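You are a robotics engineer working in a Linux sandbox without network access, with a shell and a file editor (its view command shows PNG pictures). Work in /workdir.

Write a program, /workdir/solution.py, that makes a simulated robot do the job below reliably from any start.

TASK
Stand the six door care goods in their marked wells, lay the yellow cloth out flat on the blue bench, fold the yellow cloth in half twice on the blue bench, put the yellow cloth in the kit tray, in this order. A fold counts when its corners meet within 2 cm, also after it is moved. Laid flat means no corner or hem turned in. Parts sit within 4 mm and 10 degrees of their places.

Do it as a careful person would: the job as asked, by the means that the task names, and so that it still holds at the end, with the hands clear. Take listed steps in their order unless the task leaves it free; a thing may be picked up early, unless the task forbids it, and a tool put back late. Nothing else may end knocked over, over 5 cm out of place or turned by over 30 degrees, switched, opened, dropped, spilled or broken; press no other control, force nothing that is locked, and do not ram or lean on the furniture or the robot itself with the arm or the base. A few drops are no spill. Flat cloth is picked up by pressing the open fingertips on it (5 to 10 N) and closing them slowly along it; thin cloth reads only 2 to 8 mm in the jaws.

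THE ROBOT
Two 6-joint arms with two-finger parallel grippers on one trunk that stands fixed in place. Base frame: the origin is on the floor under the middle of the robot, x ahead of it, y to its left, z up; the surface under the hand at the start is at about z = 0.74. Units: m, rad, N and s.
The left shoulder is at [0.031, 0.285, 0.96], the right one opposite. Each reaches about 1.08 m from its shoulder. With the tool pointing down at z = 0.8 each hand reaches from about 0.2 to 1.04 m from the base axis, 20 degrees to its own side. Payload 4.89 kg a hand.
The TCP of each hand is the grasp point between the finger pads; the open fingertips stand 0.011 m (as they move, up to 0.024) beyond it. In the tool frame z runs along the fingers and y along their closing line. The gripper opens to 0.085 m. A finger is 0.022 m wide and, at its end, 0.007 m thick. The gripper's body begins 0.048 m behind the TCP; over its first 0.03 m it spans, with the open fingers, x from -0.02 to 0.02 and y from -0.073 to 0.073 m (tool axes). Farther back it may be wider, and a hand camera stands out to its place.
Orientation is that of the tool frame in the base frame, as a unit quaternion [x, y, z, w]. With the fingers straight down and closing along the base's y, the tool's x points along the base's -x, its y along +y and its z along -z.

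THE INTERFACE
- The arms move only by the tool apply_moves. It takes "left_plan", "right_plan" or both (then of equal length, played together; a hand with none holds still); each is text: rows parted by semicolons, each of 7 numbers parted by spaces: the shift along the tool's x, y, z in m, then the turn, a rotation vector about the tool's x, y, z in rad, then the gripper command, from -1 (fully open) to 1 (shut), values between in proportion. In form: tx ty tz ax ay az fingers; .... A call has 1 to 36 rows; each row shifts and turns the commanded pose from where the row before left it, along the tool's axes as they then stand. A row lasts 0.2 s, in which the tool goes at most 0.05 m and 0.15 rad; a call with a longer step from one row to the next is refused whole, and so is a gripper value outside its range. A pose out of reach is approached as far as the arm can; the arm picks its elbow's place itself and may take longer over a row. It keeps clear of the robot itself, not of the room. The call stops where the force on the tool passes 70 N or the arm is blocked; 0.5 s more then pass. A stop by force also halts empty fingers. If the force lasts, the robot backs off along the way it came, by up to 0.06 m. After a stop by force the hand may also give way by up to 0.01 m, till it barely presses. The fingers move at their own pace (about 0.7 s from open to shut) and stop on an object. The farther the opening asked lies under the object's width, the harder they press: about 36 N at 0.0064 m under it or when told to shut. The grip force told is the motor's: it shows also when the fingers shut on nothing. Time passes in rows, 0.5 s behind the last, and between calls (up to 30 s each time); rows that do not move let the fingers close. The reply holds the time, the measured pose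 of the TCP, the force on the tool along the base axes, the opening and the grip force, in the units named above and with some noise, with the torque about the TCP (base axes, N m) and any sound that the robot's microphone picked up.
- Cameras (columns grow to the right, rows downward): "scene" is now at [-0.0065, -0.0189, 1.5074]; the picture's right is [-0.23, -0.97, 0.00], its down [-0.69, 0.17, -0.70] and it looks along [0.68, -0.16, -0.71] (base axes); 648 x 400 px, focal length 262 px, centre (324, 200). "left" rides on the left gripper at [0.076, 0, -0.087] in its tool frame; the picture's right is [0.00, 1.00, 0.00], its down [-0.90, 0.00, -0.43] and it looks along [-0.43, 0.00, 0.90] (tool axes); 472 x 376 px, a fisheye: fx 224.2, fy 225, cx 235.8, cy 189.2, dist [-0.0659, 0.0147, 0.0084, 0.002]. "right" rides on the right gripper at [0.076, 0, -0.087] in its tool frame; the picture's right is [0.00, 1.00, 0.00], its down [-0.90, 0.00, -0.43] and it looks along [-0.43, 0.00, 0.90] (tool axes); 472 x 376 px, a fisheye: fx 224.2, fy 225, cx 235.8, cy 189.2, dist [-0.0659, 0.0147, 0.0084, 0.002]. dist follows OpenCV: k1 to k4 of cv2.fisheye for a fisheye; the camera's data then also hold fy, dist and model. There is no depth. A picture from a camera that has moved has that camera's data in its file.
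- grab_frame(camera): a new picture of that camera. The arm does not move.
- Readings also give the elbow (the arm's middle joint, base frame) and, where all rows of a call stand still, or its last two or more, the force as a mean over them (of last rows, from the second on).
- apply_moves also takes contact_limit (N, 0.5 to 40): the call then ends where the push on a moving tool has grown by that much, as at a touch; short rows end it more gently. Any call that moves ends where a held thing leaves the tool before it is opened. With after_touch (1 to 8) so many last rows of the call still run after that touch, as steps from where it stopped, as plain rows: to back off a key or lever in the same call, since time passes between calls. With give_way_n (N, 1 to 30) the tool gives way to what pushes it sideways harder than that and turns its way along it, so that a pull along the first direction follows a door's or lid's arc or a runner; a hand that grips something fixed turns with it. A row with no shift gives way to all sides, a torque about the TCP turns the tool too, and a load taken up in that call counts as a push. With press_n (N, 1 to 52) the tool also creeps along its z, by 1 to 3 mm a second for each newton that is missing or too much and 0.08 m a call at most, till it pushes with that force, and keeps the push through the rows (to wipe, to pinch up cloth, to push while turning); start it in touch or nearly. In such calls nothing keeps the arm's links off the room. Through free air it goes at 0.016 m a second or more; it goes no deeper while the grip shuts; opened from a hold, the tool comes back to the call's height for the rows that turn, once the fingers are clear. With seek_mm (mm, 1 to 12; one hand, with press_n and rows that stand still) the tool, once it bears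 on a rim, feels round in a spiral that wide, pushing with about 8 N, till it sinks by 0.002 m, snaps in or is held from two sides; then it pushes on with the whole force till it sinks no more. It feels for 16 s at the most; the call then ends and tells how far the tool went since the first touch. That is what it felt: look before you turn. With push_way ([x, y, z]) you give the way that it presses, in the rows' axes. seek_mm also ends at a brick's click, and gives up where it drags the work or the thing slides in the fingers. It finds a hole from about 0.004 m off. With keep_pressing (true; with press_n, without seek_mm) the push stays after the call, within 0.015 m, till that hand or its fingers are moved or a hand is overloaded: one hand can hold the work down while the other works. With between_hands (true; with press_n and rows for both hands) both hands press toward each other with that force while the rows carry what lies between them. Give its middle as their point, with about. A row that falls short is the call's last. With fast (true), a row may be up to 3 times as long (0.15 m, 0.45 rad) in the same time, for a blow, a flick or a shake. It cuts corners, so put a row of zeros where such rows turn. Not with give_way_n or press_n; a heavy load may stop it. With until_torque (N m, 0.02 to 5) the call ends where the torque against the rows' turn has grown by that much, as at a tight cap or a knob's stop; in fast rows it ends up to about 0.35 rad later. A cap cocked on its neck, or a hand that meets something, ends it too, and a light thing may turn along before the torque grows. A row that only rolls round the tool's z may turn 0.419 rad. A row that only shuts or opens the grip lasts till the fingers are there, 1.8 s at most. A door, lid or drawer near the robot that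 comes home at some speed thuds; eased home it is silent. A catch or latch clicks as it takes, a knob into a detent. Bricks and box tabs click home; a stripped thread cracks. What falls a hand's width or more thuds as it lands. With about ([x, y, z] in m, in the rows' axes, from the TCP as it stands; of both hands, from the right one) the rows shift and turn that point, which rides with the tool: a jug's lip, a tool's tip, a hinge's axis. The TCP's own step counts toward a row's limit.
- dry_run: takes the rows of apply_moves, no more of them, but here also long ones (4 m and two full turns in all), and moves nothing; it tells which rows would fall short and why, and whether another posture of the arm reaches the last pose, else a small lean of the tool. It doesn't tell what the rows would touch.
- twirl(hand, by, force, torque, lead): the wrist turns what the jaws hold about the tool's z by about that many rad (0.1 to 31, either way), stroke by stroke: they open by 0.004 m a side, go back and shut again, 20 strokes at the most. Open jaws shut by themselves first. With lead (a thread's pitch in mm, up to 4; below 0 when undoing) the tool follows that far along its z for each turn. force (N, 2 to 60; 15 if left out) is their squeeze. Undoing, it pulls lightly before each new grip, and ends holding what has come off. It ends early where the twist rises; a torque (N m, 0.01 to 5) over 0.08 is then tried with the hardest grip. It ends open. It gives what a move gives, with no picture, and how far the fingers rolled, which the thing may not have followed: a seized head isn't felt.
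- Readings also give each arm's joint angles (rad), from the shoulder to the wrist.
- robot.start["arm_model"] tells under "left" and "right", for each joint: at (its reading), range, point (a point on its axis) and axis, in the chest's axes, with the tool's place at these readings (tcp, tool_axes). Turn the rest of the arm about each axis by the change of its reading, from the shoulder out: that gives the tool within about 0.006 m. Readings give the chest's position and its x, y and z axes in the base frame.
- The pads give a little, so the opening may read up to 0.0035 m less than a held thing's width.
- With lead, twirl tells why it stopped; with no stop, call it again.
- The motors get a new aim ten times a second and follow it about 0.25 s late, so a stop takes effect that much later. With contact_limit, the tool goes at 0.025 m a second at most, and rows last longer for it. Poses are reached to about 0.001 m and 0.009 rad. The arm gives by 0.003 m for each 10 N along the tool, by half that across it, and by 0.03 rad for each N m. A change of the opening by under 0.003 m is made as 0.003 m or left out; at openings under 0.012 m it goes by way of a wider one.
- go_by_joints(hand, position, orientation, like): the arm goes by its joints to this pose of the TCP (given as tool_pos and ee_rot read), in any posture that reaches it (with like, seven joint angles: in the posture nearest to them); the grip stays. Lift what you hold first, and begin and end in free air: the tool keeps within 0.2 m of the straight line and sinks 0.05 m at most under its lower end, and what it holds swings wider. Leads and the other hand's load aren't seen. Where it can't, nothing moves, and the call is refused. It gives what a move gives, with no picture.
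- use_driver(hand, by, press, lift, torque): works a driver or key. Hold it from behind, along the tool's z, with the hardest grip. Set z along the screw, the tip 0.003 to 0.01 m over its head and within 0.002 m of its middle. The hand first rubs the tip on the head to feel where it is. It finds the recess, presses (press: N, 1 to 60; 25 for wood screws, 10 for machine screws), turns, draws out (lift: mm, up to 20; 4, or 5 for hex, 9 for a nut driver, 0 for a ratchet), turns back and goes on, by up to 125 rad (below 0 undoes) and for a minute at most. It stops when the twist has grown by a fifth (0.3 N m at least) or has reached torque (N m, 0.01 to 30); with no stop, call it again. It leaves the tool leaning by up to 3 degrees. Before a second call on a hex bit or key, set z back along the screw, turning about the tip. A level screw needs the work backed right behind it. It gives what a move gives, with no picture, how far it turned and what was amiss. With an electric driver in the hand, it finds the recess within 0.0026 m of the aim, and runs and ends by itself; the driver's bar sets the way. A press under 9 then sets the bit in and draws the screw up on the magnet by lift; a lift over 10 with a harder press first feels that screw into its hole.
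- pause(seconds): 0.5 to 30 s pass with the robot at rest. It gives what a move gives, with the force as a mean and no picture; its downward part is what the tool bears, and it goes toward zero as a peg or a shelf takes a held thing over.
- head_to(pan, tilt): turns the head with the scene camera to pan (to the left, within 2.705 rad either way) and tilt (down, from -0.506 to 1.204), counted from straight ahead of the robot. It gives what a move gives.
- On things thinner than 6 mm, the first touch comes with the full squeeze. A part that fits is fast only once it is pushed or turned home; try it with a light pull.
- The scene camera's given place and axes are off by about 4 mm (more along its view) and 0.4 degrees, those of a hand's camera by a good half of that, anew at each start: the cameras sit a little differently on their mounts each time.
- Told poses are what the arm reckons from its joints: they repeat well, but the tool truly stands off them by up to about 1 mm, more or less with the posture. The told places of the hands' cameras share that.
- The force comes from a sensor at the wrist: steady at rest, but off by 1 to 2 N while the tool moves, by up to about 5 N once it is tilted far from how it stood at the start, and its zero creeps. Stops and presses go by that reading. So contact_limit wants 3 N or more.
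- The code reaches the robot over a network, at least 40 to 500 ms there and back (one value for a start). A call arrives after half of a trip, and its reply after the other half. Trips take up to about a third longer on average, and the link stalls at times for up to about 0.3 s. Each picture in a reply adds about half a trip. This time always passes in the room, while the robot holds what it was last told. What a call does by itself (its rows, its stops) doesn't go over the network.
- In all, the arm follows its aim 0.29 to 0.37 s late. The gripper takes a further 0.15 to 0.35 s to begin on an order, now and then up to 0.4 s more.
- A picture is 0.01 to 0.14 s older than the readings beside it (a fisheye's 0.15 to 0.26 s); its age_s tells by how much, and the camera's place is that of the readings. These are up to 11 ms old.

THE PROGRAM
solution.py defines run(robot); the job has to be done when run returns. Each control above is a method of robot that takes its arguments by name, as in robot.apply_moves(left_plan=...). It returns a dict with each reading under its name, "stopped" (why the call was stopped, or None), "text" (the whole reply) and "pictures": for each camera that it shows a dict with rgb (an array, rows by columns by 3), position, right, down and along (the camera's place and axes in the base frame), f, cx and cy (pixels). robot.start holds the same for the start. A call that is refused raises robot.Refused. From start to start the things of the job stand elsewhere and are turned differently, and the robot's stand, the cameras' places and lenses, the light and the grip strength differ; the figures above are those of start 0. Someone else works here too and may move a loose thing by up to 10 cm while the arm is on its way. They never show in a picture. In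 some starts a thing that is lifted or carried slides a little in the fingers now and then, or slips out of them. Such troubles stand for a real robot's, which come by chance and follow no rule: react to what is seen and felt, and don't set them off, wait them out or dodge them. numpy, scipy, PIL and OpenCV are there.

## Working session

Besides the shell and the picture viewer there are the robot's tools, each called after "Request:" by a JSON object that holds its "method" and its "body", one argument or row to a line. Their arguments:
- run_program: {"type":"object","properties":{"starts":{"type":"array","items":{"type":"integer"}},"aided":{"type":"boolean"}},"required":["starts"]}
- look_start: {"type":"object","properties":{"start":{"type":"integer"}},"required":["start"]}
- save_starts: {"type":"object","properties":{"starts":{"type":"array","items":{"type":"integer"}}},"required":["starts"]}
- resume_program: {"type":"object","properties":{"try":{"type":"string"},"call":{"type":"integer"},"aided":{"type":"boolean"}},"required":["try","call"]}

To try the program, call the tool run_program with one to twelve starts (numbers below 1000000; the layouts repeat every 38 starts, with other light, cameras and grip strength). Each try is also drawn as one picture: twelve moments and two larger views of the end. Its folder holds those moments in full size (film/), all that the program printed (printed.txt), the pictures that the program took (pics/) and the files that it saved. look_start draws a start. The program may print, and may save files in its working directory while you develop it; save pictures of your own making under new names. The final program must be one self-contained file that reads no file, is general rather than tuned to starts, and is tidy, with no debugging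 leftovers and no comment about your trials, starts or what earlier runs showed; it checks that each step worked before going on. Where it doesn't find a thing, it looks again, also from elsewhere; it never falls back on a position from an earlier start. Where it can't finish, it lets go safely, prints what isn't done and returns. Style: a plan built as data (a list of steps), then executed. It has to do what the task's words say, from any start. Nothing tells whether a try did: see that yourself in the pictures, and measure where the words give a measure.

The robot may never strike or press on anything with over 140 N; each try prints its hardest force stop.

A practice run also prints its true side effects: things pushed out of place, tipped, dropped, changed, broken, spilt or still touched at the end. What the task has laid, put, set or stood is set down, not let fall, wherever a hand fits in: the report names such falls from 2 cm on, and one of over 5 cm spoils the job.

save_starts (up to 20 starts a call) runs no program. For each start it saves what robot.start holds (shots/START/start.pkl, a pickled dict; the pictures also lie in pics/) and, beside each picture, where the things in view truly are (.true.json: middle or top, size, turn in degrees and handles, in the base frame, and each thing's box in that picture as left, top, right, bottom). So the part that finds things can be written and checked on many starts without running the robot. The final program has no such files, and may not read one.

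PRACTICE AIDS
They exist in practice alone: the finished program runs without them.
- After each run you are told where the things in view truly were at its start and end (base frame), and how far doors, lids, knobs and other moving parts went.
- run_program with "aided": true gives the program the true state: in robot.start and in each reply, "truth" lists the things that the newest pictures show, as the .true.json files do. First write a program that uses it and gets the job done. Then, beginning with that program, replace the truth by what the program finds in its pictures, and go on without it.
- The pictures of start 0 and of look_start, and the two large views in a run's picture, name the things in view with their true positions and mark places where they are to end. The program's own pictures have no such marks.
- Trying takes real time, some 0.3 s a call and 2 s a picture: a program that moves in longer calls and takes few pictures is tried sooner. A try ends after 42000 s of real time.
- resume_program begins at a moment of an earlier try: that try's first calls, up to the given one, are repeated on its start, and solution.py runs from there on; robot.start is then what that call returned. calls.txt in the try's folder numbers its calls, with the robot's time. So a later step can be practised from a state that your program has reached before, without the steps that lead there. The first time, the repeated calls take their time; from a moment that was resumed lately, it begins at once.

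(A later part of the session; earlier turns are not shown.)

```bash
cd /workdir; wc -l src/*; cat src/e_cloth.py
```

```text
   92 src/a_view.py
  110 src/b_rig.py
  244 src/c_find.py
  399 src/d_goods.py
  510 src/e_cloth.py
   65 src/f_plan.py
 1420 total


CLOTH_SIDE = 0.292
FOLDED = {"wide": (0.5, 1), "long": (1, 0.5), "quarter": (0.5, 0.5)}    # depth and width, in sides
FULL_BITE = {1: 0.001, 2: 0.0017, 4: 0.00255}   # the least that the jaws read where they hold so many layers well
SIDEWAYS = 1.15     # the lean at which the jaws take an edge
OVER_THE_EDGE = (0.565, 0.33, 0), (0.565, 0.20, 0), (0.70, 0.08, 0)


class Outline:
    """The cloth's silhouette on a level plane."""
    STEP = 0.001

    def __init__(self, view, z, window=(0.53, 1.09, -0.66, 0.40), least=0.004, beside=None):
        points = grid(*window, z, self.STEP)
        rgb = cv2.GaussianBlur(view.sample(points), (0, 0), 1.0)
        yellow = is_yellow(rgb) | (view.sample(points, view.pale_yellow) > 0.5) & (points[..., 0] > FRONT + 0.004)
        if beside:
            yellow &= ~ndimage.binary_dilation(beside.ground(points) > BENCH, iterations=15)
        labels, count = ndimage.label(ndimage.binary_closing(ndimage.binary_opening(yellow, iterations=2), iterations=4))
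        if not count:
            raise Trouble("the cloth is not in view")
        core = labels == 1 + np.argmax(np.bincount(labels.ravel())[1:])
        inner, outer = ndimage.binary_erosion(core, iterations=3), ~ndimage.binary_dilation(core, iterations=8)
        tint = rgb @ [0.5, 0.5, -1]
        halfway = sum(tint[tuple(ndimage.distance_transform_edt(~zone, return_distances=False, return_indices=True))]
                      for zone in (inner, outer)) / 2
        mask = ndimage.binary_fill_holes(ndimage.binary_dilation(inner, iterations=8, mask=tint > halfway))
        self.inside, self.depths = points[mask][:, :2], ndimage.distance_transform_edt(mask)[mask] * self.STEP
        self.area = len(self.inside) * self.STEP ** 2 / CLOTH_SIDE ** 2
        if self.area < least:
            raise Trouble("the cloth is not in view")
        self.middle = self.inside.mean(0)
        rim = max(cv2.findContours(mask.astype(np.uint8), cv2.RETR_EXTERNAL, cv2.CHAIN_APPROX_NONE)[0], key=len)[:, 0]
        self.rim = points[rim[:, 1], rim[:, 0], :2]
        self.fit_sides()

    def fit_sides(self):
        """Corners run near left, far left, far right, near right; side k goes from corner k to the next."""
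        self.tips = np.array([self.rim[np.argmax(self.rim @ way)] for way in ((-1, 1), (1, 1), (1, -1), (-1, -1))])
        lines, self.waves = [], []
        for k in range(4):
            a, b = self.tips[k], self.tips[(k + 1) % 4]
            along = (self.rim - a) @ (b - a) / max((b - a) @ (b - a), 1e-9)
            out = across(unit(b - a + 1e-9))
            edge = self.rim[(abs(along - 0.5) < 0.42) & ((self.rim - self.middle) @ out > 0)]
            edge = edge if len(edge) > 5 else np.array([a, b])
            line = cv2.fitLine(np.float32(edge * 1000), cv2.DIST_HUBER, 2, 0.01, 0.01).ravel().astype(float)
            normal = across(line[:2])
            lines.append((normal, normal @ line[2:] / 1000))
            self.waves.append(np.abs(edge @ normal - lines[-1][1]).max())
        self.corners = np.array([np.linalg.lstsq([lines[k - 1][0], lines[k][0]], [lines[k - 1][1], lines[k][1]], rcond=None)[0]
                                 for k in range(4)])
        self.lengths = np.linalg.norm(np.roll(self.corners, -1, 0) - self.corners, axis=1)
        self.blunt = np.array([np.linalg.norm(self.rim - c, axis=1).min() for c in self.corners])

    def shape(self, slack=1.0):
        if self.area > 1 - 0.015 * slack and self.lengths.min() > CLOTH_SIDE - 0.008 * slack and self.blunt.max() < 0.015:
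            return "flat"
        for name, sides in FOLDED.items():
            if np.allclose(self.lengths / CLOTH_SIDE, 2 * sides, atol=0.1) and self.blunt.max() < 0.02 and max(self.waves) < 0.015:
                return name
        return "loose"

    def is_heap(self):
        return self.area < 0.42 or np.linalg.norm(self.tips[0] - self.tips[3]) < 0.15

    def has_side_turned_in(self):
        return self.lengths[[0, 2]].min() > CLOTH_SIDE - 0.025 and self.lengths[[1, 3]].max() < CLOTH_SIDE - 0.015

    def near_corners(self):
        """Left and right. A flat cloth's are placed by its whole square, a sharp one by its sides, a ragged one by its tip."""
        if self.shape(1.5) == "flat":
            a, b, c, d = self.corners
            half = unit(a + b - c - d + across(b + c - a - d)) * CLOTH_SIDE / 2
            return [self.corners.mean(0) + across(half) + s * half for s in (1, -1)]
        return [self.corners[k] if np.linalg.norm(self.corners[k] - self.tips[k]) < 0.006 else self.tips[k] for k in (0, 3)]

    def end_spots(self, inset):
        """Left and right: the outermost places of a heap's near end that lie this far inside it and clear of the leaflet."""
        x, y = self.inside.T
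        inner = self.inside[(self.depths > inset) & (x < np.interp(y, (0, 0.08), (0.86, 0.79)))]
        way = unit(inner[inner[:, 0] < inner[:, 0].min() + 0.04].mean(0) - self.middle - 0.05 * X[:2])
        end = inner[inner @ way > (inner @ way).max() - 0.05]
        return np.array([end[np.argmax(end @ (way + 1.5 * side))] for side in (-across(way), across(way))])


def find_cloth(view, z, tray):
    """The cloth beside the tray, or else in it."""
    try:
        return Outline(view, z, least=0.08, beside=tray)
    except Trouble:
        return Outline(view, z, least=0.08)


def on_bench(spots, margin):
    return np.maximum(spots, (FRONT + margin, -np.inf))


def check_grip(rig, least=0.0006):
    if min(rig.width(h) for h in HANDS) < least:
        raise Trouble("a hand has missed the cloth or a layer of it")


class Pair:
    """Both hands side by side. xy is the middle between the fingertips, span runs from there to the left ones.

    height counts from the bench, lean points the fingers ahead, splay leans each wrist away from the other,
    turn swings the whole pair to the left, and alike puts both cameras on the left instead of outside.
    """

    def __init__(self, rig, left, right, **state):
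        self.rig = rig
        self.bite = 0.0     # how far from the hem's edge the fingertips hold it
        span = (np.asarray(left) - right) / 2
        self.state = dict(xy=np.asarray(left) - span, span=span, height=0.13, lean=0.0, splay=(0.0, 0.0),
                          turn=0.0, alike=False, gap=0.0) | state

    @staticmethod
    def pose(hand, xy, span, height, lean, splay, turn, alike, gap):
        line = at(heading(np.clip(np.arctan2(span[1], span[0]), 1.15, np.pi - 1.15) + turn))
        out = SIDE[hand] * line
        tilt = Rot.from_rotvec(-lean * line) * Rot.from_rotvec(np.cross(Z, out) * splay[hand == "right"])
        camera = line if alike else out
        R = tilt.as_matrix() @ np.column_stack([camera, np.cross(camera, Z), -Z])
        tips = at(xy, BENCH + height) + SIDE[hand] * Rot.from_euler("z", turn).apply(at(span))
        return tips - R[:, 2] * tip_reach(gap), R, gap

    def go(self, *stations, **options):
        ways = {h: [] for h in HANDS}
        for station in stations:
            self.state.update(station)
            for h in HANDS:
                ways[h].append(self.pose(h, **self.state))
        return self.rig.move(ways, **options)

    def follow(self, y, *stations, **options):
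        """Stations given as (x, height, lean)."""
        self.go(*[dict(xy=(x, y), height=height, lean=lean) for x, height, lean in stations], **options)

    def set_gap(self, gap):
        self.rig.set_gap(HANDS, gap)
        self.state["gap"] = gap

    def squared(self, slack=0.001):
        """The span that the hands have now, turned along y."""
        left, right = (p + R[:, 2] * tip_reach(0) for p, R in (self.rig.pose(h) for h in HANDS))
        return Y[:2] * (np.linalg.norm((left - right)[:2]) / 2 - slack)

    def pinch(self):
        """Presses the open fingertips on the cloth and closes them slowly."""
        self.go(dict(height=0.05), dict(height=0.01))
        self.rig.hold_still(HANDS, 4, press_n=7)
        self.rig.hold_still(HANDS, 4, gap=0.0, press_n=7)
        self.state["gap"] = 0.0
        for hand in HANDS:
            if self.rig.now[hand + "_grasp_force"] < 12:
                self.rig.set_gap([hand], self.rig.width(hand) + 0.004)
                self.rig.set_gap([hand], 0.0)
        check_grip(self.rig)

    def drag(self, left, right, height=0.002, rows=3):
        """Presses the shut fingertips on the cloth and slides them to these places."""
        self.go(dict(gap=0.0), dict(height=0.03))
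        self.go(dict(height=height), speed=0.1)
        press = dict(press_n=4, push_way=(-self.rig.aim["right"][1][2]).round(3).tolist())
        self.rig.hold_still(HANDS, rows, **press)
        if DEV and rows > 3: DEV("gpress")
        self.rig.move({h: [(self.rig.aim[h][0] + at(goal - self.state["xy"] - SIDE[h] * self.state["span"]),)]
                       for h, goal in zip(HANDS, (left, right))}, speed=0.06, **press)
        self.go(dict(xy=(left + right) / 2, span=(left - right) / 2, height=0.05))

    def scoop(self, overhang, comb):
        """Lifts the hem that droops over the bench's edge with the lower fingers, on an arc, and shuts the jaws on it.
        Half shut, they first run outward along it by comb, which lays curled corners out."""
        y, span, face = self.state["xy"][1], self.state["span"], FRONT - 0.0025 - 0.011 * np.sin(max(self.state["splay"]))

        def lower_tip(back, height, gap=0.06):
            return dict(xy=(face - back + gap / 2 * np.cos(SIDEWAYS), y), height=height + gap / 2 * np.sin(SIDEWAYS),
                        span=span - comb * Y[:2], gap=gap, lean=SIDEWAYS)

        self.go(dict(xy=(FRONT - 0.03, y), height=0.13, lean=0.5, gap=0.06), lower_tip(0.045, 0.05), lower_tip(0.045, -0.034))
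        for back in (0.0035, 0.007, 0.009):
            arc = max(back, min(overhang - 0.01, 0.008))
            self.go(lower_tip(0.02, -0.034), lower_tip(0, -0.034), speed=0.1)
            self.go(lower_tip(0, -0.02), lower_tip(arc, -0.006), lower_tip(arc, 0), lower_tip(back, 0.004), speed=0.05)
            self.go(lower_tip(back, 0.004, 0.014), rows=7)
            if comb:
                self.set_gap(0.007)
                self.go(dict(span=span), speed=0.02)
            self.set_gap(0.0)
            if max(self.rig.width(h) for h in HANDS) < 0.0065 or back > 0.008:
                break
            self.set_gap(0.06)
        self.bite = self.state["xy"][0] - FRONT + overhang - 0.002

    def stretch(self):
        """Pulls the held edge taut."""
        self.go(dict(span=(CLOTH_SIDE / 2 + 0.04) * Y[:2]), contact_limit=3)
        check_grip(self.rig)
        span = self.squared(0.003)
        self.state.update(span=span, splay=(0, 0) if span[1] > 0.1 else (0.25, 0.25))

    def loosen(self, gap):
        self.set_gap(max(gap, *(self.rig.width(h) + 0.008 for h in HANDS)))

    def slide_off(self, gap, outward):
        """Opens a little and slides the hands apart, off the cloth, so that their pulls on it cancel."""
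        self.loosen(gap)
        self.go(dict(span=self.state["span"] + outward * Y[:2], height=self.state["height"] + 0.007), speed=0.06)

    def withdraw(self, gap=0.04):
        """Draws the fingers back along their length, opens them to this gap and lifts them."""
        self.rig.move({h: [(self.rig.aim[h][0] - 0.05 * self.rig.aim[h][1][:, 2],)] for h in HANDS}, speed=0.12)
        self.set_gap(gap)
        self.rig.move({h: [(self.rig.aim[h][0] + 0.05 * Z,)] for h in HANDS})


def lies_in_tray(job):
    return np.linalg.norm(job.cloth.middle - job.tray.point(*Tray.BAY)[:2]) < 0.035


def survey(job, x=0.76, y=LANE, top=0.001, height=0.29):
    """Looks at the cloth from above this place, or from where it turns out to be, and notes its shape."""
    rig = job.rig
    for elsewhere in (LANE - 0.24, LANE + 0.08, LANE):
        rig.move({"left": [(np.array([0.60, LANE + 0.27, 0.96]), upright(-np.pi / 2), 0.05)],
                  "right": [(np.array([x, y, BENCH + height]), upright(np.pi / 2), OPEN)]})
        view = rig.look("right")
        with suppress(Trouble):
            job.cloth = find_cloth(view, BENCH + top, job.tray)
            if DEV: show(job.cloth)
            elsewhere = min(job.cloth.middle[1], LANE + 0.08)
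            if abs(elsewhere - y) < 0.11:
                job.shape = job.shape if lies_in_tray(job) else job.cloth.shape(1 if job.attempt < 2 else 1.5)
                return job.cloth
        y = elsewhere
    raise Trouble("the cloth is not in view")


def expect(job, shape):
    if job.shape != shape:
        raise Trouble(f"the cloth lies {job.shape}, not {shape}")


def pinch_and_draw(pair):
    """Pinches the cloth, pulls the pinches apart and draws the cloth over the bench's front edge."""
    pair.pinch()
    pair.go(dict(height=0.08), dict(xy=(0.68, LANE), height=0.33, span=pair.squared()), dict(turn=0.0))
    pair.stretch()
    pair.follow(LANE, *OVER_THE_EDGE, (0.87, 0.04, 0.15), (0.87, 0.02, 0.15), speed=0.2)
    pair.loosen(0.03)
    pair.withdraw(OPEN)


def reach_over_heap(job, inset, gap):
    """Brings the hands over two places near a heap's end, with room left between the fingers."""
    above = np.clip(job.cloth.middle + [-0.04, 0.04], (0.62, -0.3), (0.82, 0.0))
    spots = survey(job, *above, top=0.012, height=0.24).end_spots(inset + 0.003 * (job.pulls % 3))
    pair = Pair(job.rig, *on_bench(spots, 0.02), splay=(0.35, 0.35), gap=gap)
    xy, span = pair.state["xy"], np.maximum(pair.state["span"] - 0.01 * Y[:2], (-np.inf, 0.021))
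    pair.go(dict(xy=np.minimum(xy, (0.75, np.inf)), span=(span[1] + 0.07) * Y[:2]), dict(xy=xy, span=span))
    job.pulls += 1
    return pair


def pull_apart(job):
    """Drags the two sides of a heap's near end apart and toward the bench's front."""
    pair = reach_over_heap(job, 0.014, 0.0)
    x = max(FRONT + 0.06, pair.state["xy"][0] - 0.1)
    pair.drag(np.array([x, LANE + 0.115]), np.array([x, LANE - 0.115]), height=0.006, rows=7)
    job.ragged = True


def lift_heap(job):
    """Lets a heap that does not come apart fall open by its own weight."""
    pair = reach_over_heap(job, 0.014, 0.045)
    pair.go(dict(span=np.maximum(pair.state["span"] + 0.007 * Y[:2], (-np.inf, 0.023))))
    pinch_and_draw(pair)


def draw_by_side(job):
    """Takes the cloth by its right side, so that hems turned in at the sides come to lie near and far."""
    far, front = job.cloth.corners[2:]
    line = unit(front - far)
    spots = front - 0.022 * line - 0.028 * across(line), far + 0.022 * line - 0.028 * across(line)
    pair = Pair(job.rig, *spots, splay=(0.15, 0.0), turn=np.pi / 2, alike=True, gap=0.045)
    pair.state["span"] = -across(pair.state["span"])
    pair.go(dict(xy=(0.72, LANE), height=0.2, turn=0.0), dict(xy=np.mean(spots, 0), height=0.13, turn=np.pi / 2))
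    pinch_and_draw(pair)


def lane_for(half):
    """Where a cloth of this half width is worked on."""
    return LANE + max(0, CLOTH_SIDE / 2 - half) / 2


def take_near_edge(job, overhang, layers=1, alike=False):
    """Drags the near edge out over the bench's front edge and takes it there by its ends."""
    left, right = job.cloth.near_corners()
    overhang += 0.003 * (job.attempt % 3)
    half, line = np.linalg.norm(left - right) / 2, unit(left - right)
    inward, splay = -across(line) * (overhang + 0.016), 0.22 * (half < 0.105)
    pair = Pair(job.rig, *on_bench([left + inward - 0.018 * line, right + inward + 0.018 * line], 0.01), splay=(splay, splay))
    y = np.clip(pair.state["xy"][1], lane_for(half) - 0.015, lane_for(half) + 0.015)
    pair.drag(*[np.array([FRONT + 0.014, y + s * (half - 0.018)]) for s in (1, -1)])
    if DEV: DEV("gdrag")
    pair.state.update(span=(half - 0.015) * Y[:2], alike=alike)
    pair.scoop(overhang, 0.014 * (layers == 1 and half > 0.12))
    if DEV: print("BITE", pair.bite, pair.state["xy"][0]); DEV("gbit")
    check_grip(job.rig, FULL_BITE[layers])
    return pair


def hang(pair, y):
    pair.follow(y, (0.60, 0.09, 0.9), (0.70, 0.33, 0.0))
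    check_grip(pair.rig)


def draw_out(job):
    """Hangs the cloth by its near corners and draws it back on to the bench over the front edge."""
    pair = take_near_edge(job, 0.022 if job.ragged else 0.014)
    job.ragged = False
    hang(pair, LANE)
    if pair.state["span"][1] < CLOTH_SIDE / 2 - 0.018:
        pair.stretch()
    pair.follow(LANE, *OVER_THE_EDGE, (0.855, 0.07, 0.0), (0.875, 0.03, 0.05), speed=0.18)
    check_grip(job.rig)
    pair.loosen(0.016)
    pair.follow(LANE, (0.908, 0.018, 0.25), speed=0.08)
    pair.go(dict(gap=0.04, height=0.04), dict(xy=(0.86, LANE), height=0.12))


def close_corners(job):
    """Looks at the near corners from straight above. Gives where they begin and how much the blunter one lacks."""
    left, right = job.cloth.near_corners()
    Pair(job.rig, left - 0.035 * Y[:2], right + 0.035 * Y[:2], height=0.11, gap=0.05).go({})
    ends, lacks = [], []
    for hand, k, (x, y) in zip(HANDS, (0, 3), (left, right)):
        window = x - 0.03, x + 0.075, *sorted((y + 0.03 * SIDE[hand], y - 0.075 * SIDE[hand]))
        part = Outline(job.rig.look(hand), BENCH + 0.001, window)
        ends.append(part.corners[k] + part.blunt[k] * unit(job.cloth.middle - part.corners[k]))
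        lacks.append(part.blunt[k])
    if DEV: print("CLOSE", np.round(ends, 4).tolist(), np.round(lacks, 4))
    return ends, max(lacks)


def smooth_corners(job, ends):
    """Strokes the near corners outward, just clear of the cloth; a rise on the way turns a flap up and over."""
    def inside(distance, height):
        left, right = (end + distance * unit(job.cloth.middle - end) for end in ends)
        return dict(xy=(left + right) / 2, span=(left - right) / 2, height=height)

    pair = Pair(job.rig, *ends)
    pair.go(inside(0.035, 0.08), inside(0.035, 0.03))
    pair.go(inside(0.035, 0.006), speed=0.05)
    pair.go(inside(0.018, 0.006), inside(0.01, 0.009), inside(0, 0.006), inside(-0.012, 0.003), speed=0.02)
    pair.go(inside(-0.012, 0.08))


def lies_flat(job):
    """Looks at the cloth, then closely at its near corners, and smooths them where they curl. A corner that
    three more draws have not opened is left as it is."""
    survey(job)
    if job.shape != "flat":
        return False
    if DEV: tag("close")
    ends, lack = close_corners(job)
    if lack > 0.007:
        smooth_corners(job, ends)
        if DEV: tag("smoothed")
        survey(job)
        ends, lack = close_corners(job)
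    sharp = lack < (0.007 if job.redraws else 0.0045) and job.cloth.blunt[1:3].max() < 0.007
    stuck = job.shape == "flat" and job.redraws > 2
    if not sharp:
        print("Not done well: a corner of the cloth stays turned in" if stuck else "a corner of the cloth is not flat yet")
    return stuck or job.shape == "flat" and sharp


def remedy(job):
    if job.cloth.is_heap():
        return pull_apart if job.pulls % 5 < 4 else lift_heap
    return draw_by_side if job.cloth.has_side_turned_in() else draw_out


def spread(job):
    """Works on the cloth as its outline calls for, till it lies flat."""
    for _ in range(3):
        if lies_flat(job):
            return
        job.redraws += job.shape == "flat"
        if DEV: tag("g")
        if DEV: print('ACT', remedy(job).__name__)
        remedy(job)(job)
        if DEV: tag("r")
    if not lies_flat(job):
        raise Trouble("the cloth does not lie flat yet")


def double_over(pair):
    """Draws the hanging cloth just on to the bench and brings the held hem back over the other. Gives that one's ends."""
    rig, span, hem = pair.rig, pair.state["span"][1], FRONT + 0.014
    y = lane_for(span + 0.015)
    hang(pair, y)
    pair.follow(y, *OVER_THE_EDGE, (hem + 0.2, 0.055, 0), speed=0.18)
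    pair.follow(y, (hem + CLOTH_SIDE - pair.bite - 0.015, 0.05, 0), speed=0.1)
    pair.follow(y, (hem + 0.216, 0.10, 0.2), (hem + 0.146, 0.12, 0.45), (hem + 0.05, 0.06, 1.05), speed=0.12)
    check_grip(rig)
    below = []
    for hand, corner in zip(HANDS, (0, 3)):
        due = tip = np.array([hem, y + SIDE[hand] * (span + 0.015)])
        with suppress(Trouble):
            tip = Outline(rig.look(hand), BENCH, (hem - 0.03, hem + 0.08, due[1] - 0.05, due[1] + 0.05)).tips[corner]
        if DEV: print("BELOW", tip, "due", due)
        below.append(due + np.clip(tip - due, -0.025, 0.025))
    return np.array(below)


def lay_hem(pair, left, right):
    """Lays the held hem down between these places and lets go."""
    goal = (left + right) / 2 + pair.bite * X[:2]
    pair.go(dict(xy=goal + [0.015, 0], height=0.032, lean=1.1, span=unit(left - right) * pair.state["span"][1]),
            dict(xy=goal, height=0.021), speed=0.08)
    pair.loosen(0.012)
    pair.withdraw()
    pair.go(dict(xy=(0.6, LANE), height=0.18, span=0.14 * Y[:2], lean=0.0, splay=(0, 0)))


def first_fold(job):
    if DEV: tag("gf1")
    pair = take_near_edge(job, 0.017)
    lay_hem(pair, *(double_over(pair) - 0.003 * X[:2]))
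    if DEV: tag("fold1")
    survey(job, 0.66, top=0.003)
    expect(job, "wide")


def turn_lengthwise(job):
    """Lifts the once folded cloth by its paired corners and lays it down with a short side along the front edge."""
    if DEV: tag("gturn")
    pair = take_near_edge(job, 0.017, layers=2, alike=True)
    x, y = FRONT + pair.state["span"][1] + 0.02, LANE - 0.016
    pair.follow(pair.state["xy"][1], (0.60, 0.07, 0.9), (0.68, 0.18, 0.45), speed=0.18)
    pair.go(*[dict(xy=(x, y + 0.05 * k), turn=k * np.pi / 6) for k in (1, 2, 3)])
    check_grip(job.rig)
    pair.go(*[dict(xy=(x, y + back), height=height, lean=lean)
              for back, height, lean in ((0.15, 0.14, 0.45), (0.11, 0.115, 0.45), (0.05, 0.065, 0.5), (0, 0.018, 0.6))], speed=0.12)
    check_grip(job.rig)
    pair.slide_off(0.014, 0.03)
    pair.go(dict(xy=(x, y - 0.012), height=0.045, lean=0.2), speed=0.08)
    pair.go(dict(xy=(x, y + 0.02), height=0.14, gap=0.04, span=0.145 * Y[:2]), dict(xy=(0.68, LANE), height=0.18, turn=0.0, lean=0.0))
    if DEV: tag("fold1t")
    survey(job, 0.66, top=0.003)
    expect(job, "long")


def second_fold(job):
    """Folds by the free corners, on the right. A lower half that is too wide shows that its layers have shifted."""
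    if DEV: tag("gf2")
    pair = take_near_edge(job, 0.018, layers=2)
    left, right = double_over(pair)
    if left[1] - right[1] > CLOTH_SIDE / 2 + 0.005:
        print("Not done well: the cloth's layers have shifted, so its corners may not meet")
    lay_hem(pair, np.array([left[0], right[1] + CLOTH_SIDE / 2 - 0.002]), right)
    if DEV: tag("fold2")
    survey(job, 0.61, LANE + 0.04, top=0.004, height=0.2)
    expect(job, "quarter")


def stow(job):
    """Lifts the folded cloth by its corners and lays it in the tray's bay, the crease first."""
    if lies_in_tray(job):
        return
    if DEV: tag("gstow")
    pair = take_near_edge(job, 0.021, layers=4)
    pair.follow(pair.state["xy"][1], (0.60, 0.07, 0.9), (0.68, 0.2, 0.8), speed=0.15)
    x, y, _ = job.tray.point(*Tray.BAY)
    pair.follow(y, (x + 0.02, 0.2, 0.8), (x + 0.1, 0.18, 0.8), speed=0.15)
    check_grip(job.rig)
    pair.follow(y, (x + 0.1, 0.15, 0.8), (x + 0.06, 0.115, 0.7), (x - 0.005, 0.06, 0.6), (x - 0.055, 0.022, 0.6), speed=0.12)
    pair.slide_off(0.016, 0.027)
    if DEV: DEV("gslid")
    pair.withdraw()
    pair.go(dict(xy=(0.66, y + 0.13), height=0.18, span=0.12 * Y[:2], lean=0.3, splay=(0.1, 0)))
    if DEV: tag("end")
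    survey(job, x, y, top=0.016, height=0.2)
    if not lies_in_tray(job):
        raise Trouble("the cloth does not lie in the tray")


def regain_cloth(job):
    """After a mishap: a cloth that hangs is drawn on to the bench, and a folded one that overhangs is dragged back."""
    rig, was_loose = job.rig, job.shape == "loose"
    tips = [p + R[:, 2] * tip_reach(rig.gap[h]) for h in HANDS for p, R in [rig.pose(h)]]
    pair = Pair(rig, tips[0][:2], tips[1][:2], splay=(0.3, 0.3), alike=attitude(rig.pose("right")[1])[2] < np.pi / 4)
    if any(rig.gap[h] == 0 and rig.width(h) > 0.0006 and tip[2] > BENCH + 0.08 for h, tip in zip(HANDS, tips)):
        pair.go(dict(xy=(0.70, LANE), height=0.33, span=np.clip(pair.squared(), 0, 0.14)))
        pair.follow(LANE, *OVER_THE_EDGE, (0.87, 0.02, 0.15))
    if min(rig.aim[h][0][2] for h in HANDS) < BENCH + 0.15:
        with suppress(Trouble):
            pair.loosen(0.03)
            pair.withdraw()
    cloth = survey(job, 0.7)
    if not was_loose and cloth.inside[:, 0].min() < FRONT - 0.004 and cloth.tips[1:3, 0].max() < 0.895:
        if DEV: tag("gback")
        spots = cloth.tips[1:3] - [[0.025, 0.02], [0.025, -0.02]]
        splay = 0.22 * (spots[0, 1] - spots[1, 1] < 0.18)
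        Pair(rig, *spots, splay=(splay, splay)).drag(*(spots + 0.036 * X[:2]))
        survey(job, 0.7)
```

```bash
cd /workdir; cat src/f_plan.py src/b_rig.py; cat dev/exp30.py; cat dev/acts.sh; cat dev/verify.py
```

```text
MISHAPS = (Trouble, ValueError, IndexError, cv2.error)     # the last three: a picture shows too little to measure


@dataclass(frozen=True)
class Step:
    name: str
    act: object
    recover: object = None  # what makes ready for another try
    tries: int = 3
    needs: str = None       # the cloth's shape that the step starts from


PLAN = [
    Step("find the tray's wells", find_wells),
    Step("find the goods", find_goods),
    *[Step(f"stand good {number} of 6 in its well", stand_next_good, regain_good, 8) for number in range(1, 7)],
    Step("slide the tray aside", make_room, let_go_of_tray, needs="loose"),
    Step("lay the cloth out flat", spread, regain_cloth, 7),
    Step("fold the cloth in half", first_fold, regain_cloth, 4, "flat"),
    Step("turn the cloth lengthwise", turn_lengthwise, regain_cloth, 4, "wide"),
    Step("fold the cloth in half again", second_fold, regain_cloth, 4, "long"),
    Step("slide the tray back", put_tray_back, let_go_of_tray, needs="quarter"),
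    Step("put the cloth in the tray", stow, regain_cloth, 4, "quarter"),
]


def perform(job, step):
    """Tries a step till it is done or the cloth no longer lies as it needs. False where the tries run out."""
    for job.attempt in range(step.tries):
        try:
            if DEV: tag(step.act.__name__.split("_")[-1])
            if job.attempt and step.recover:
                step.recover(job)
            if step.needs in (None, job.shape):
                step.act(job)
            return True
        except MISHAPS as trouble:
            print(f"{step.name}: {trouble}")
    with suppress(*MISHAPS):
        if step.recover:
            step.recover(job)
    return False


def let_go(job):
    """Puts down a good that is still held and lifts both hands clear."""
    with suppress(Trouble):
        if job.held is not None and holds_good(job):
            set_down(job)
    for hand in HANDS:
        with suppress(Trouble):
            job.rig.rise(hand, TRAVEL)


def run(robot):
    job, number, needs = Job(robot), 0, [step.needs for step in PLAN]
    for _ in range(len(PLAN) + 12):
        if number == len(PLAN) or not perform(job, PLAN[number]):
            break
        number = number + 1 if needs[number] in (None, job.shape) else needs.index(job.shape)
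    if number < len(PLAN):
        print("Not done:", "; ".join(step.name for step in PLAN[number:]))
    let_go(job)


def upright(yaw=0.0):
    """Fingers straight down; at yaw 0 they close along y and the camera is on the robot's side."""
    return Rot.from_euler("z", yaw).as_matrix() @ np.diag([-1.0, 1.0, -1.0])


def attitude(R):
    """An orientation as tilt about x and y and yaw; between two of these the wrist never passes its stop."""
    axis = np.cross(-Z, R[:, 2])
    tilt = axis / np.sinc(np.arctan2(np.linalg.norm(axis), -R[2, 2]) / np.pi)
    camera = Rot.from_rotvec(-tilt).apply(R[:, 0])
    return np.array([*tilt[:2], np.arctan2(-camera[1], -camera[0])])


def orientation(tilt_x, tilt_y, yaw):
    return Rot.from_rotvec([tilt_x, tilt_y, 0]).as_matrix() @ upright(yaw)


def tip_reach(gap):
    """How far the fingertips stand beyond the TCP at this opening."""
    return 0.011 + 0.013 * (1 - (gap / OPEN) ** 2.2)


def posture(hand, p, R):
    """The shoulder's pan in this pose, and how much farther the arm could stretch."""
    wrist = np.asarray(p, float) - 0.242 * R[:, 2] - [0.06, 0.42 * SIDE[hand], 0.96]
    pan = np.arctan2(wrist[1], wrist[0]) + SIDE[hand] * np.arcsin(min(1.0, 0.134 / np.hypot(*wrist[:2])))
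    normal = at(across(heading(pan)))
    wrist = wrist - 0.1 * unit(np.cross(R[:, 2], normal))
    return pan, 0.8165 - np.linalg.norm(wrist - normal * (wrist @ normal))


class Rig:
    """Moves the hands through poses given in the base frame."""

    def __init__(self, robot):
        self.robot = robot
        self.now = robot.start
        self.aim = {h: self.pose(h) for h in HANDS}
        self.gap = {h: OPEN for h in HANDS}
        self.mount = {h: np.zeros(6) for h in HANDS}

    def pose(self, hand):
        return np.array(self.now[hand + "_tool_pos"], float), Rot.from_quat(self.now[hand + "_ee_rot"]).as_matrix()

    def width(self, hand):
        return self.now[hand + "_grip_width"]

    def look(self, camera):
        self.robot.pause(seconds=0.5)
        return View(self.robot.grab_frame(camera=camera)["pictures"][camera], self.mount[camera])

    def move(self, ways, speed=0.22, rows=1, **options):
        """ways: for each hand its stations (position, orientation, opening); None keeps a value."""
        last = {h: (*self.aim[h], self.gap[h]) for h in ways}
        tracks = {h: [] for h in ways}
        for leg in zip(*ways.values()):
            goals = {h: [old if new is None else new for old, new in zip(last[h], (*station, None, None, None))]
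                     for h, station in zip(ways, leg)}
            turns = {h: attitude(goals[h][1]) - attitude(last[h][1]) for h in ways}
            count = int(np.ceil(max([rows] + [(np.hypot(*turn[:2]) + abs(turn[2])) / 0.145 for turn in turns.values()]
                                    + [np.linalg.norm(goals[h][0] - last[h][0]) / (0.2 * speed) for h in ways]) - 1e-6))
            for h in ways:
                (p0, R0, g0), (p1, R1, g1) = last[h], goals[h]
                tracks[h] += [(p0 + (p1 - p0) * s, orientation(*attitude(R0) + turns[h] * s), g0 + (g1 - g0) * s)
                              for s in np.arange(1, count + 1) / count]
                last[h] = (np.array(p1, float), R1, g1)
        total = len(next(iter(tracks.values())))
        for first in range(0, total, 35):
            part = {h: track[first:first + 35] for h, track in tracks.items()}
            if not self.play({h: track + track[-1:] * (not options) for h, track in part.items()}, options):
                return False
        return True

    def play(self, tracks, options):
        """Runs one call. False where it ended at a touch that was asked for; any other stop is trouble."""
        plans = {}
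        for h, track in tracks.items():
            (p0, R0), rows = self.aim[h], []
            for p, R, gap in track:
                row = [*(R0.T @ (p - p0)), *Rot.from_matrix(R0.T @ R).as_rotvec(), np.clip(1 - 2 * gap / OPEN, -1, 1)]
                rows.append(" ".join(f"{v:.6f}" for v in row))
                p0, R0 = p, R
            plans[h + "_plan"] = ";".join(rows)
        try:
            self.now = self.robot.apply_moves(**plans, **options)
        except self.robot.Refused as refusal:
            raise Trouble(f"a move was refused: {refusal}")
        for h, track in tracks.items():
            self.aim[h], self.gap[h] = self.pose(h), track[-1][2]
        stopped, off = self.now["stopped"], max(np.linalg.norm(self.aim[h][0] - tracks[h][-1][0]) for h in tracks)
        if stopped and "contact_limit" in options:
            return False
        if stopped or (off > 0.015 and "press_n" not in options):
            raise Trouble(stopped or "a hand fell short of its aim")
        return True

    def hold_still(self, hands, rows, gap=None, **options):
        self.move({h: [(None, None, gap)] for h in hands}, rows=rows, **options)

    def rise(self, hand, z):
        if self.aim[hand][0][2] < z - 0.005:
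            self.move({hand: [(at(self.aim[hand][0], z),)]})

    def set_gap(self, hands, gap):
        try:
            self.move({h: [(None, None, gap), ()] for h in hands})
        except Trouble:
            self.move({h: [(None, None, gap), ()] for h in hands})


def cloth_test(robot):
    job = Job(robot)
    tag("wells"); find_wells(job); make_room(job)
    job.attempt = 0
    for k in range(9):
        try:
            tag(f"s{k}")
            if lies_flat(job):
                print("FLAT after", k); break
            job.redraws += job.shape == "flat"
            tag(f"g{k}")
            act = remedy(job)
            print("ACT", act.__name__)
            act(job)
        except MISHAPS as e:
            print("TROUBLE", e); job.attempt += 1
            with suppress(*MISHAPS):
                regain_cloth(job)


def run(robot):
    try:
        cloth_test(robot); print("END t", RIG[0].now["t"])
    except Exception:
        print(traceback.format_exc())
#!/bin/sh
for d in $(ls -d /workdir/runs/$1_start* | sort -t t -k3 -n); do echo "${d##*start}: $(grep -E '^(ACT|TROUBLE|FLAT|a corner|Not|Trace)' $d/log.txt | sed 's/ACT //;s/pull_apart/P/;s/draw_out/D/;s/open_heap/PINCH/;s/draw_by_side/SIDE/;s/a corner of the cloth is not flat yet/corner/' | cut -c1-70 | tr '\n' '|')"; done
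# verify.py RUN starts... : top views of the flat / folded / stowed cloth from the program's own pictures -> pics/m.png
import sys,glob,json,numpy as np,cv2
sys.path.insert(0,'/workdir'); import solution as S
run=sys.argv[1]; rows=[]
for s in sys.argv[2:]:
    seq=[]
    for f in sorted(glob.glob(f'/workdir/runs/{run}_start{s}/pics/*_right.json'),key=lambda f:int(f.split('/')[-1].split('_')[0])):
        p=json.load(open(f)); z=p['position'][2]
        if abs(p['right'][0]+1)>.02 or not (abs(z-1.117)<.006 or abs(z-1.027)<.004): continue
        p['rgb']=cv2.imread(f[:-4]+'png')[...,::-1]; v=S.View(p)
        try: o=S.Outline(v,.743,least=.08)
        except S.Trouble: continue
        seq.append((f.split('/')[-1][:3],o.shape(1.5),v,o))
    names=[q[1] for q in seq]; w=max(i for i,n in enumerate(names) if n=='wide')
    pick=[seq[w-1],seq[w],seq[-2],seq[-1]]; ims=[]
    print(s,' '.join(n[:2] for n in names))
    for k,(n,sh,v,o) in enumerate(pick):
        if k<3: print('    ',n,sh,'area %.3f'%o.area,'sides',(o.lengths*1000).round(),'corner lack',(o.blunt*1000).round(),'near x',o.corners[[0,3],0].round(3))
        cx,cy=(o.middle if k<3 else (.795,-.33)); h=.175 if k in(0,1,3) else .12
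        im=np.clip(v.sample(S.grid(cx-h,cx+h-1e-6,cy-h,cy+h-1e-6,.743 if k<3 else .755,2*h/235)),0,255).astype(np.uint8)[::-1,::-1,::-1].copy()
        cv2.putText(im,f'{s} {sh if k<3 else "end"}',(3,13),0,.45,(255,255,255),1); ims.append(im[:235,:235])
    rows.append(np.hstack(ims))
if len(rows)%2: rows.append(0*rows[0])
cv2.imwrite('/workdir/pics/m.png',np.vstack([np.hstack(rows[i:i+2]) for i in range(0,len(rows),2)]))
```

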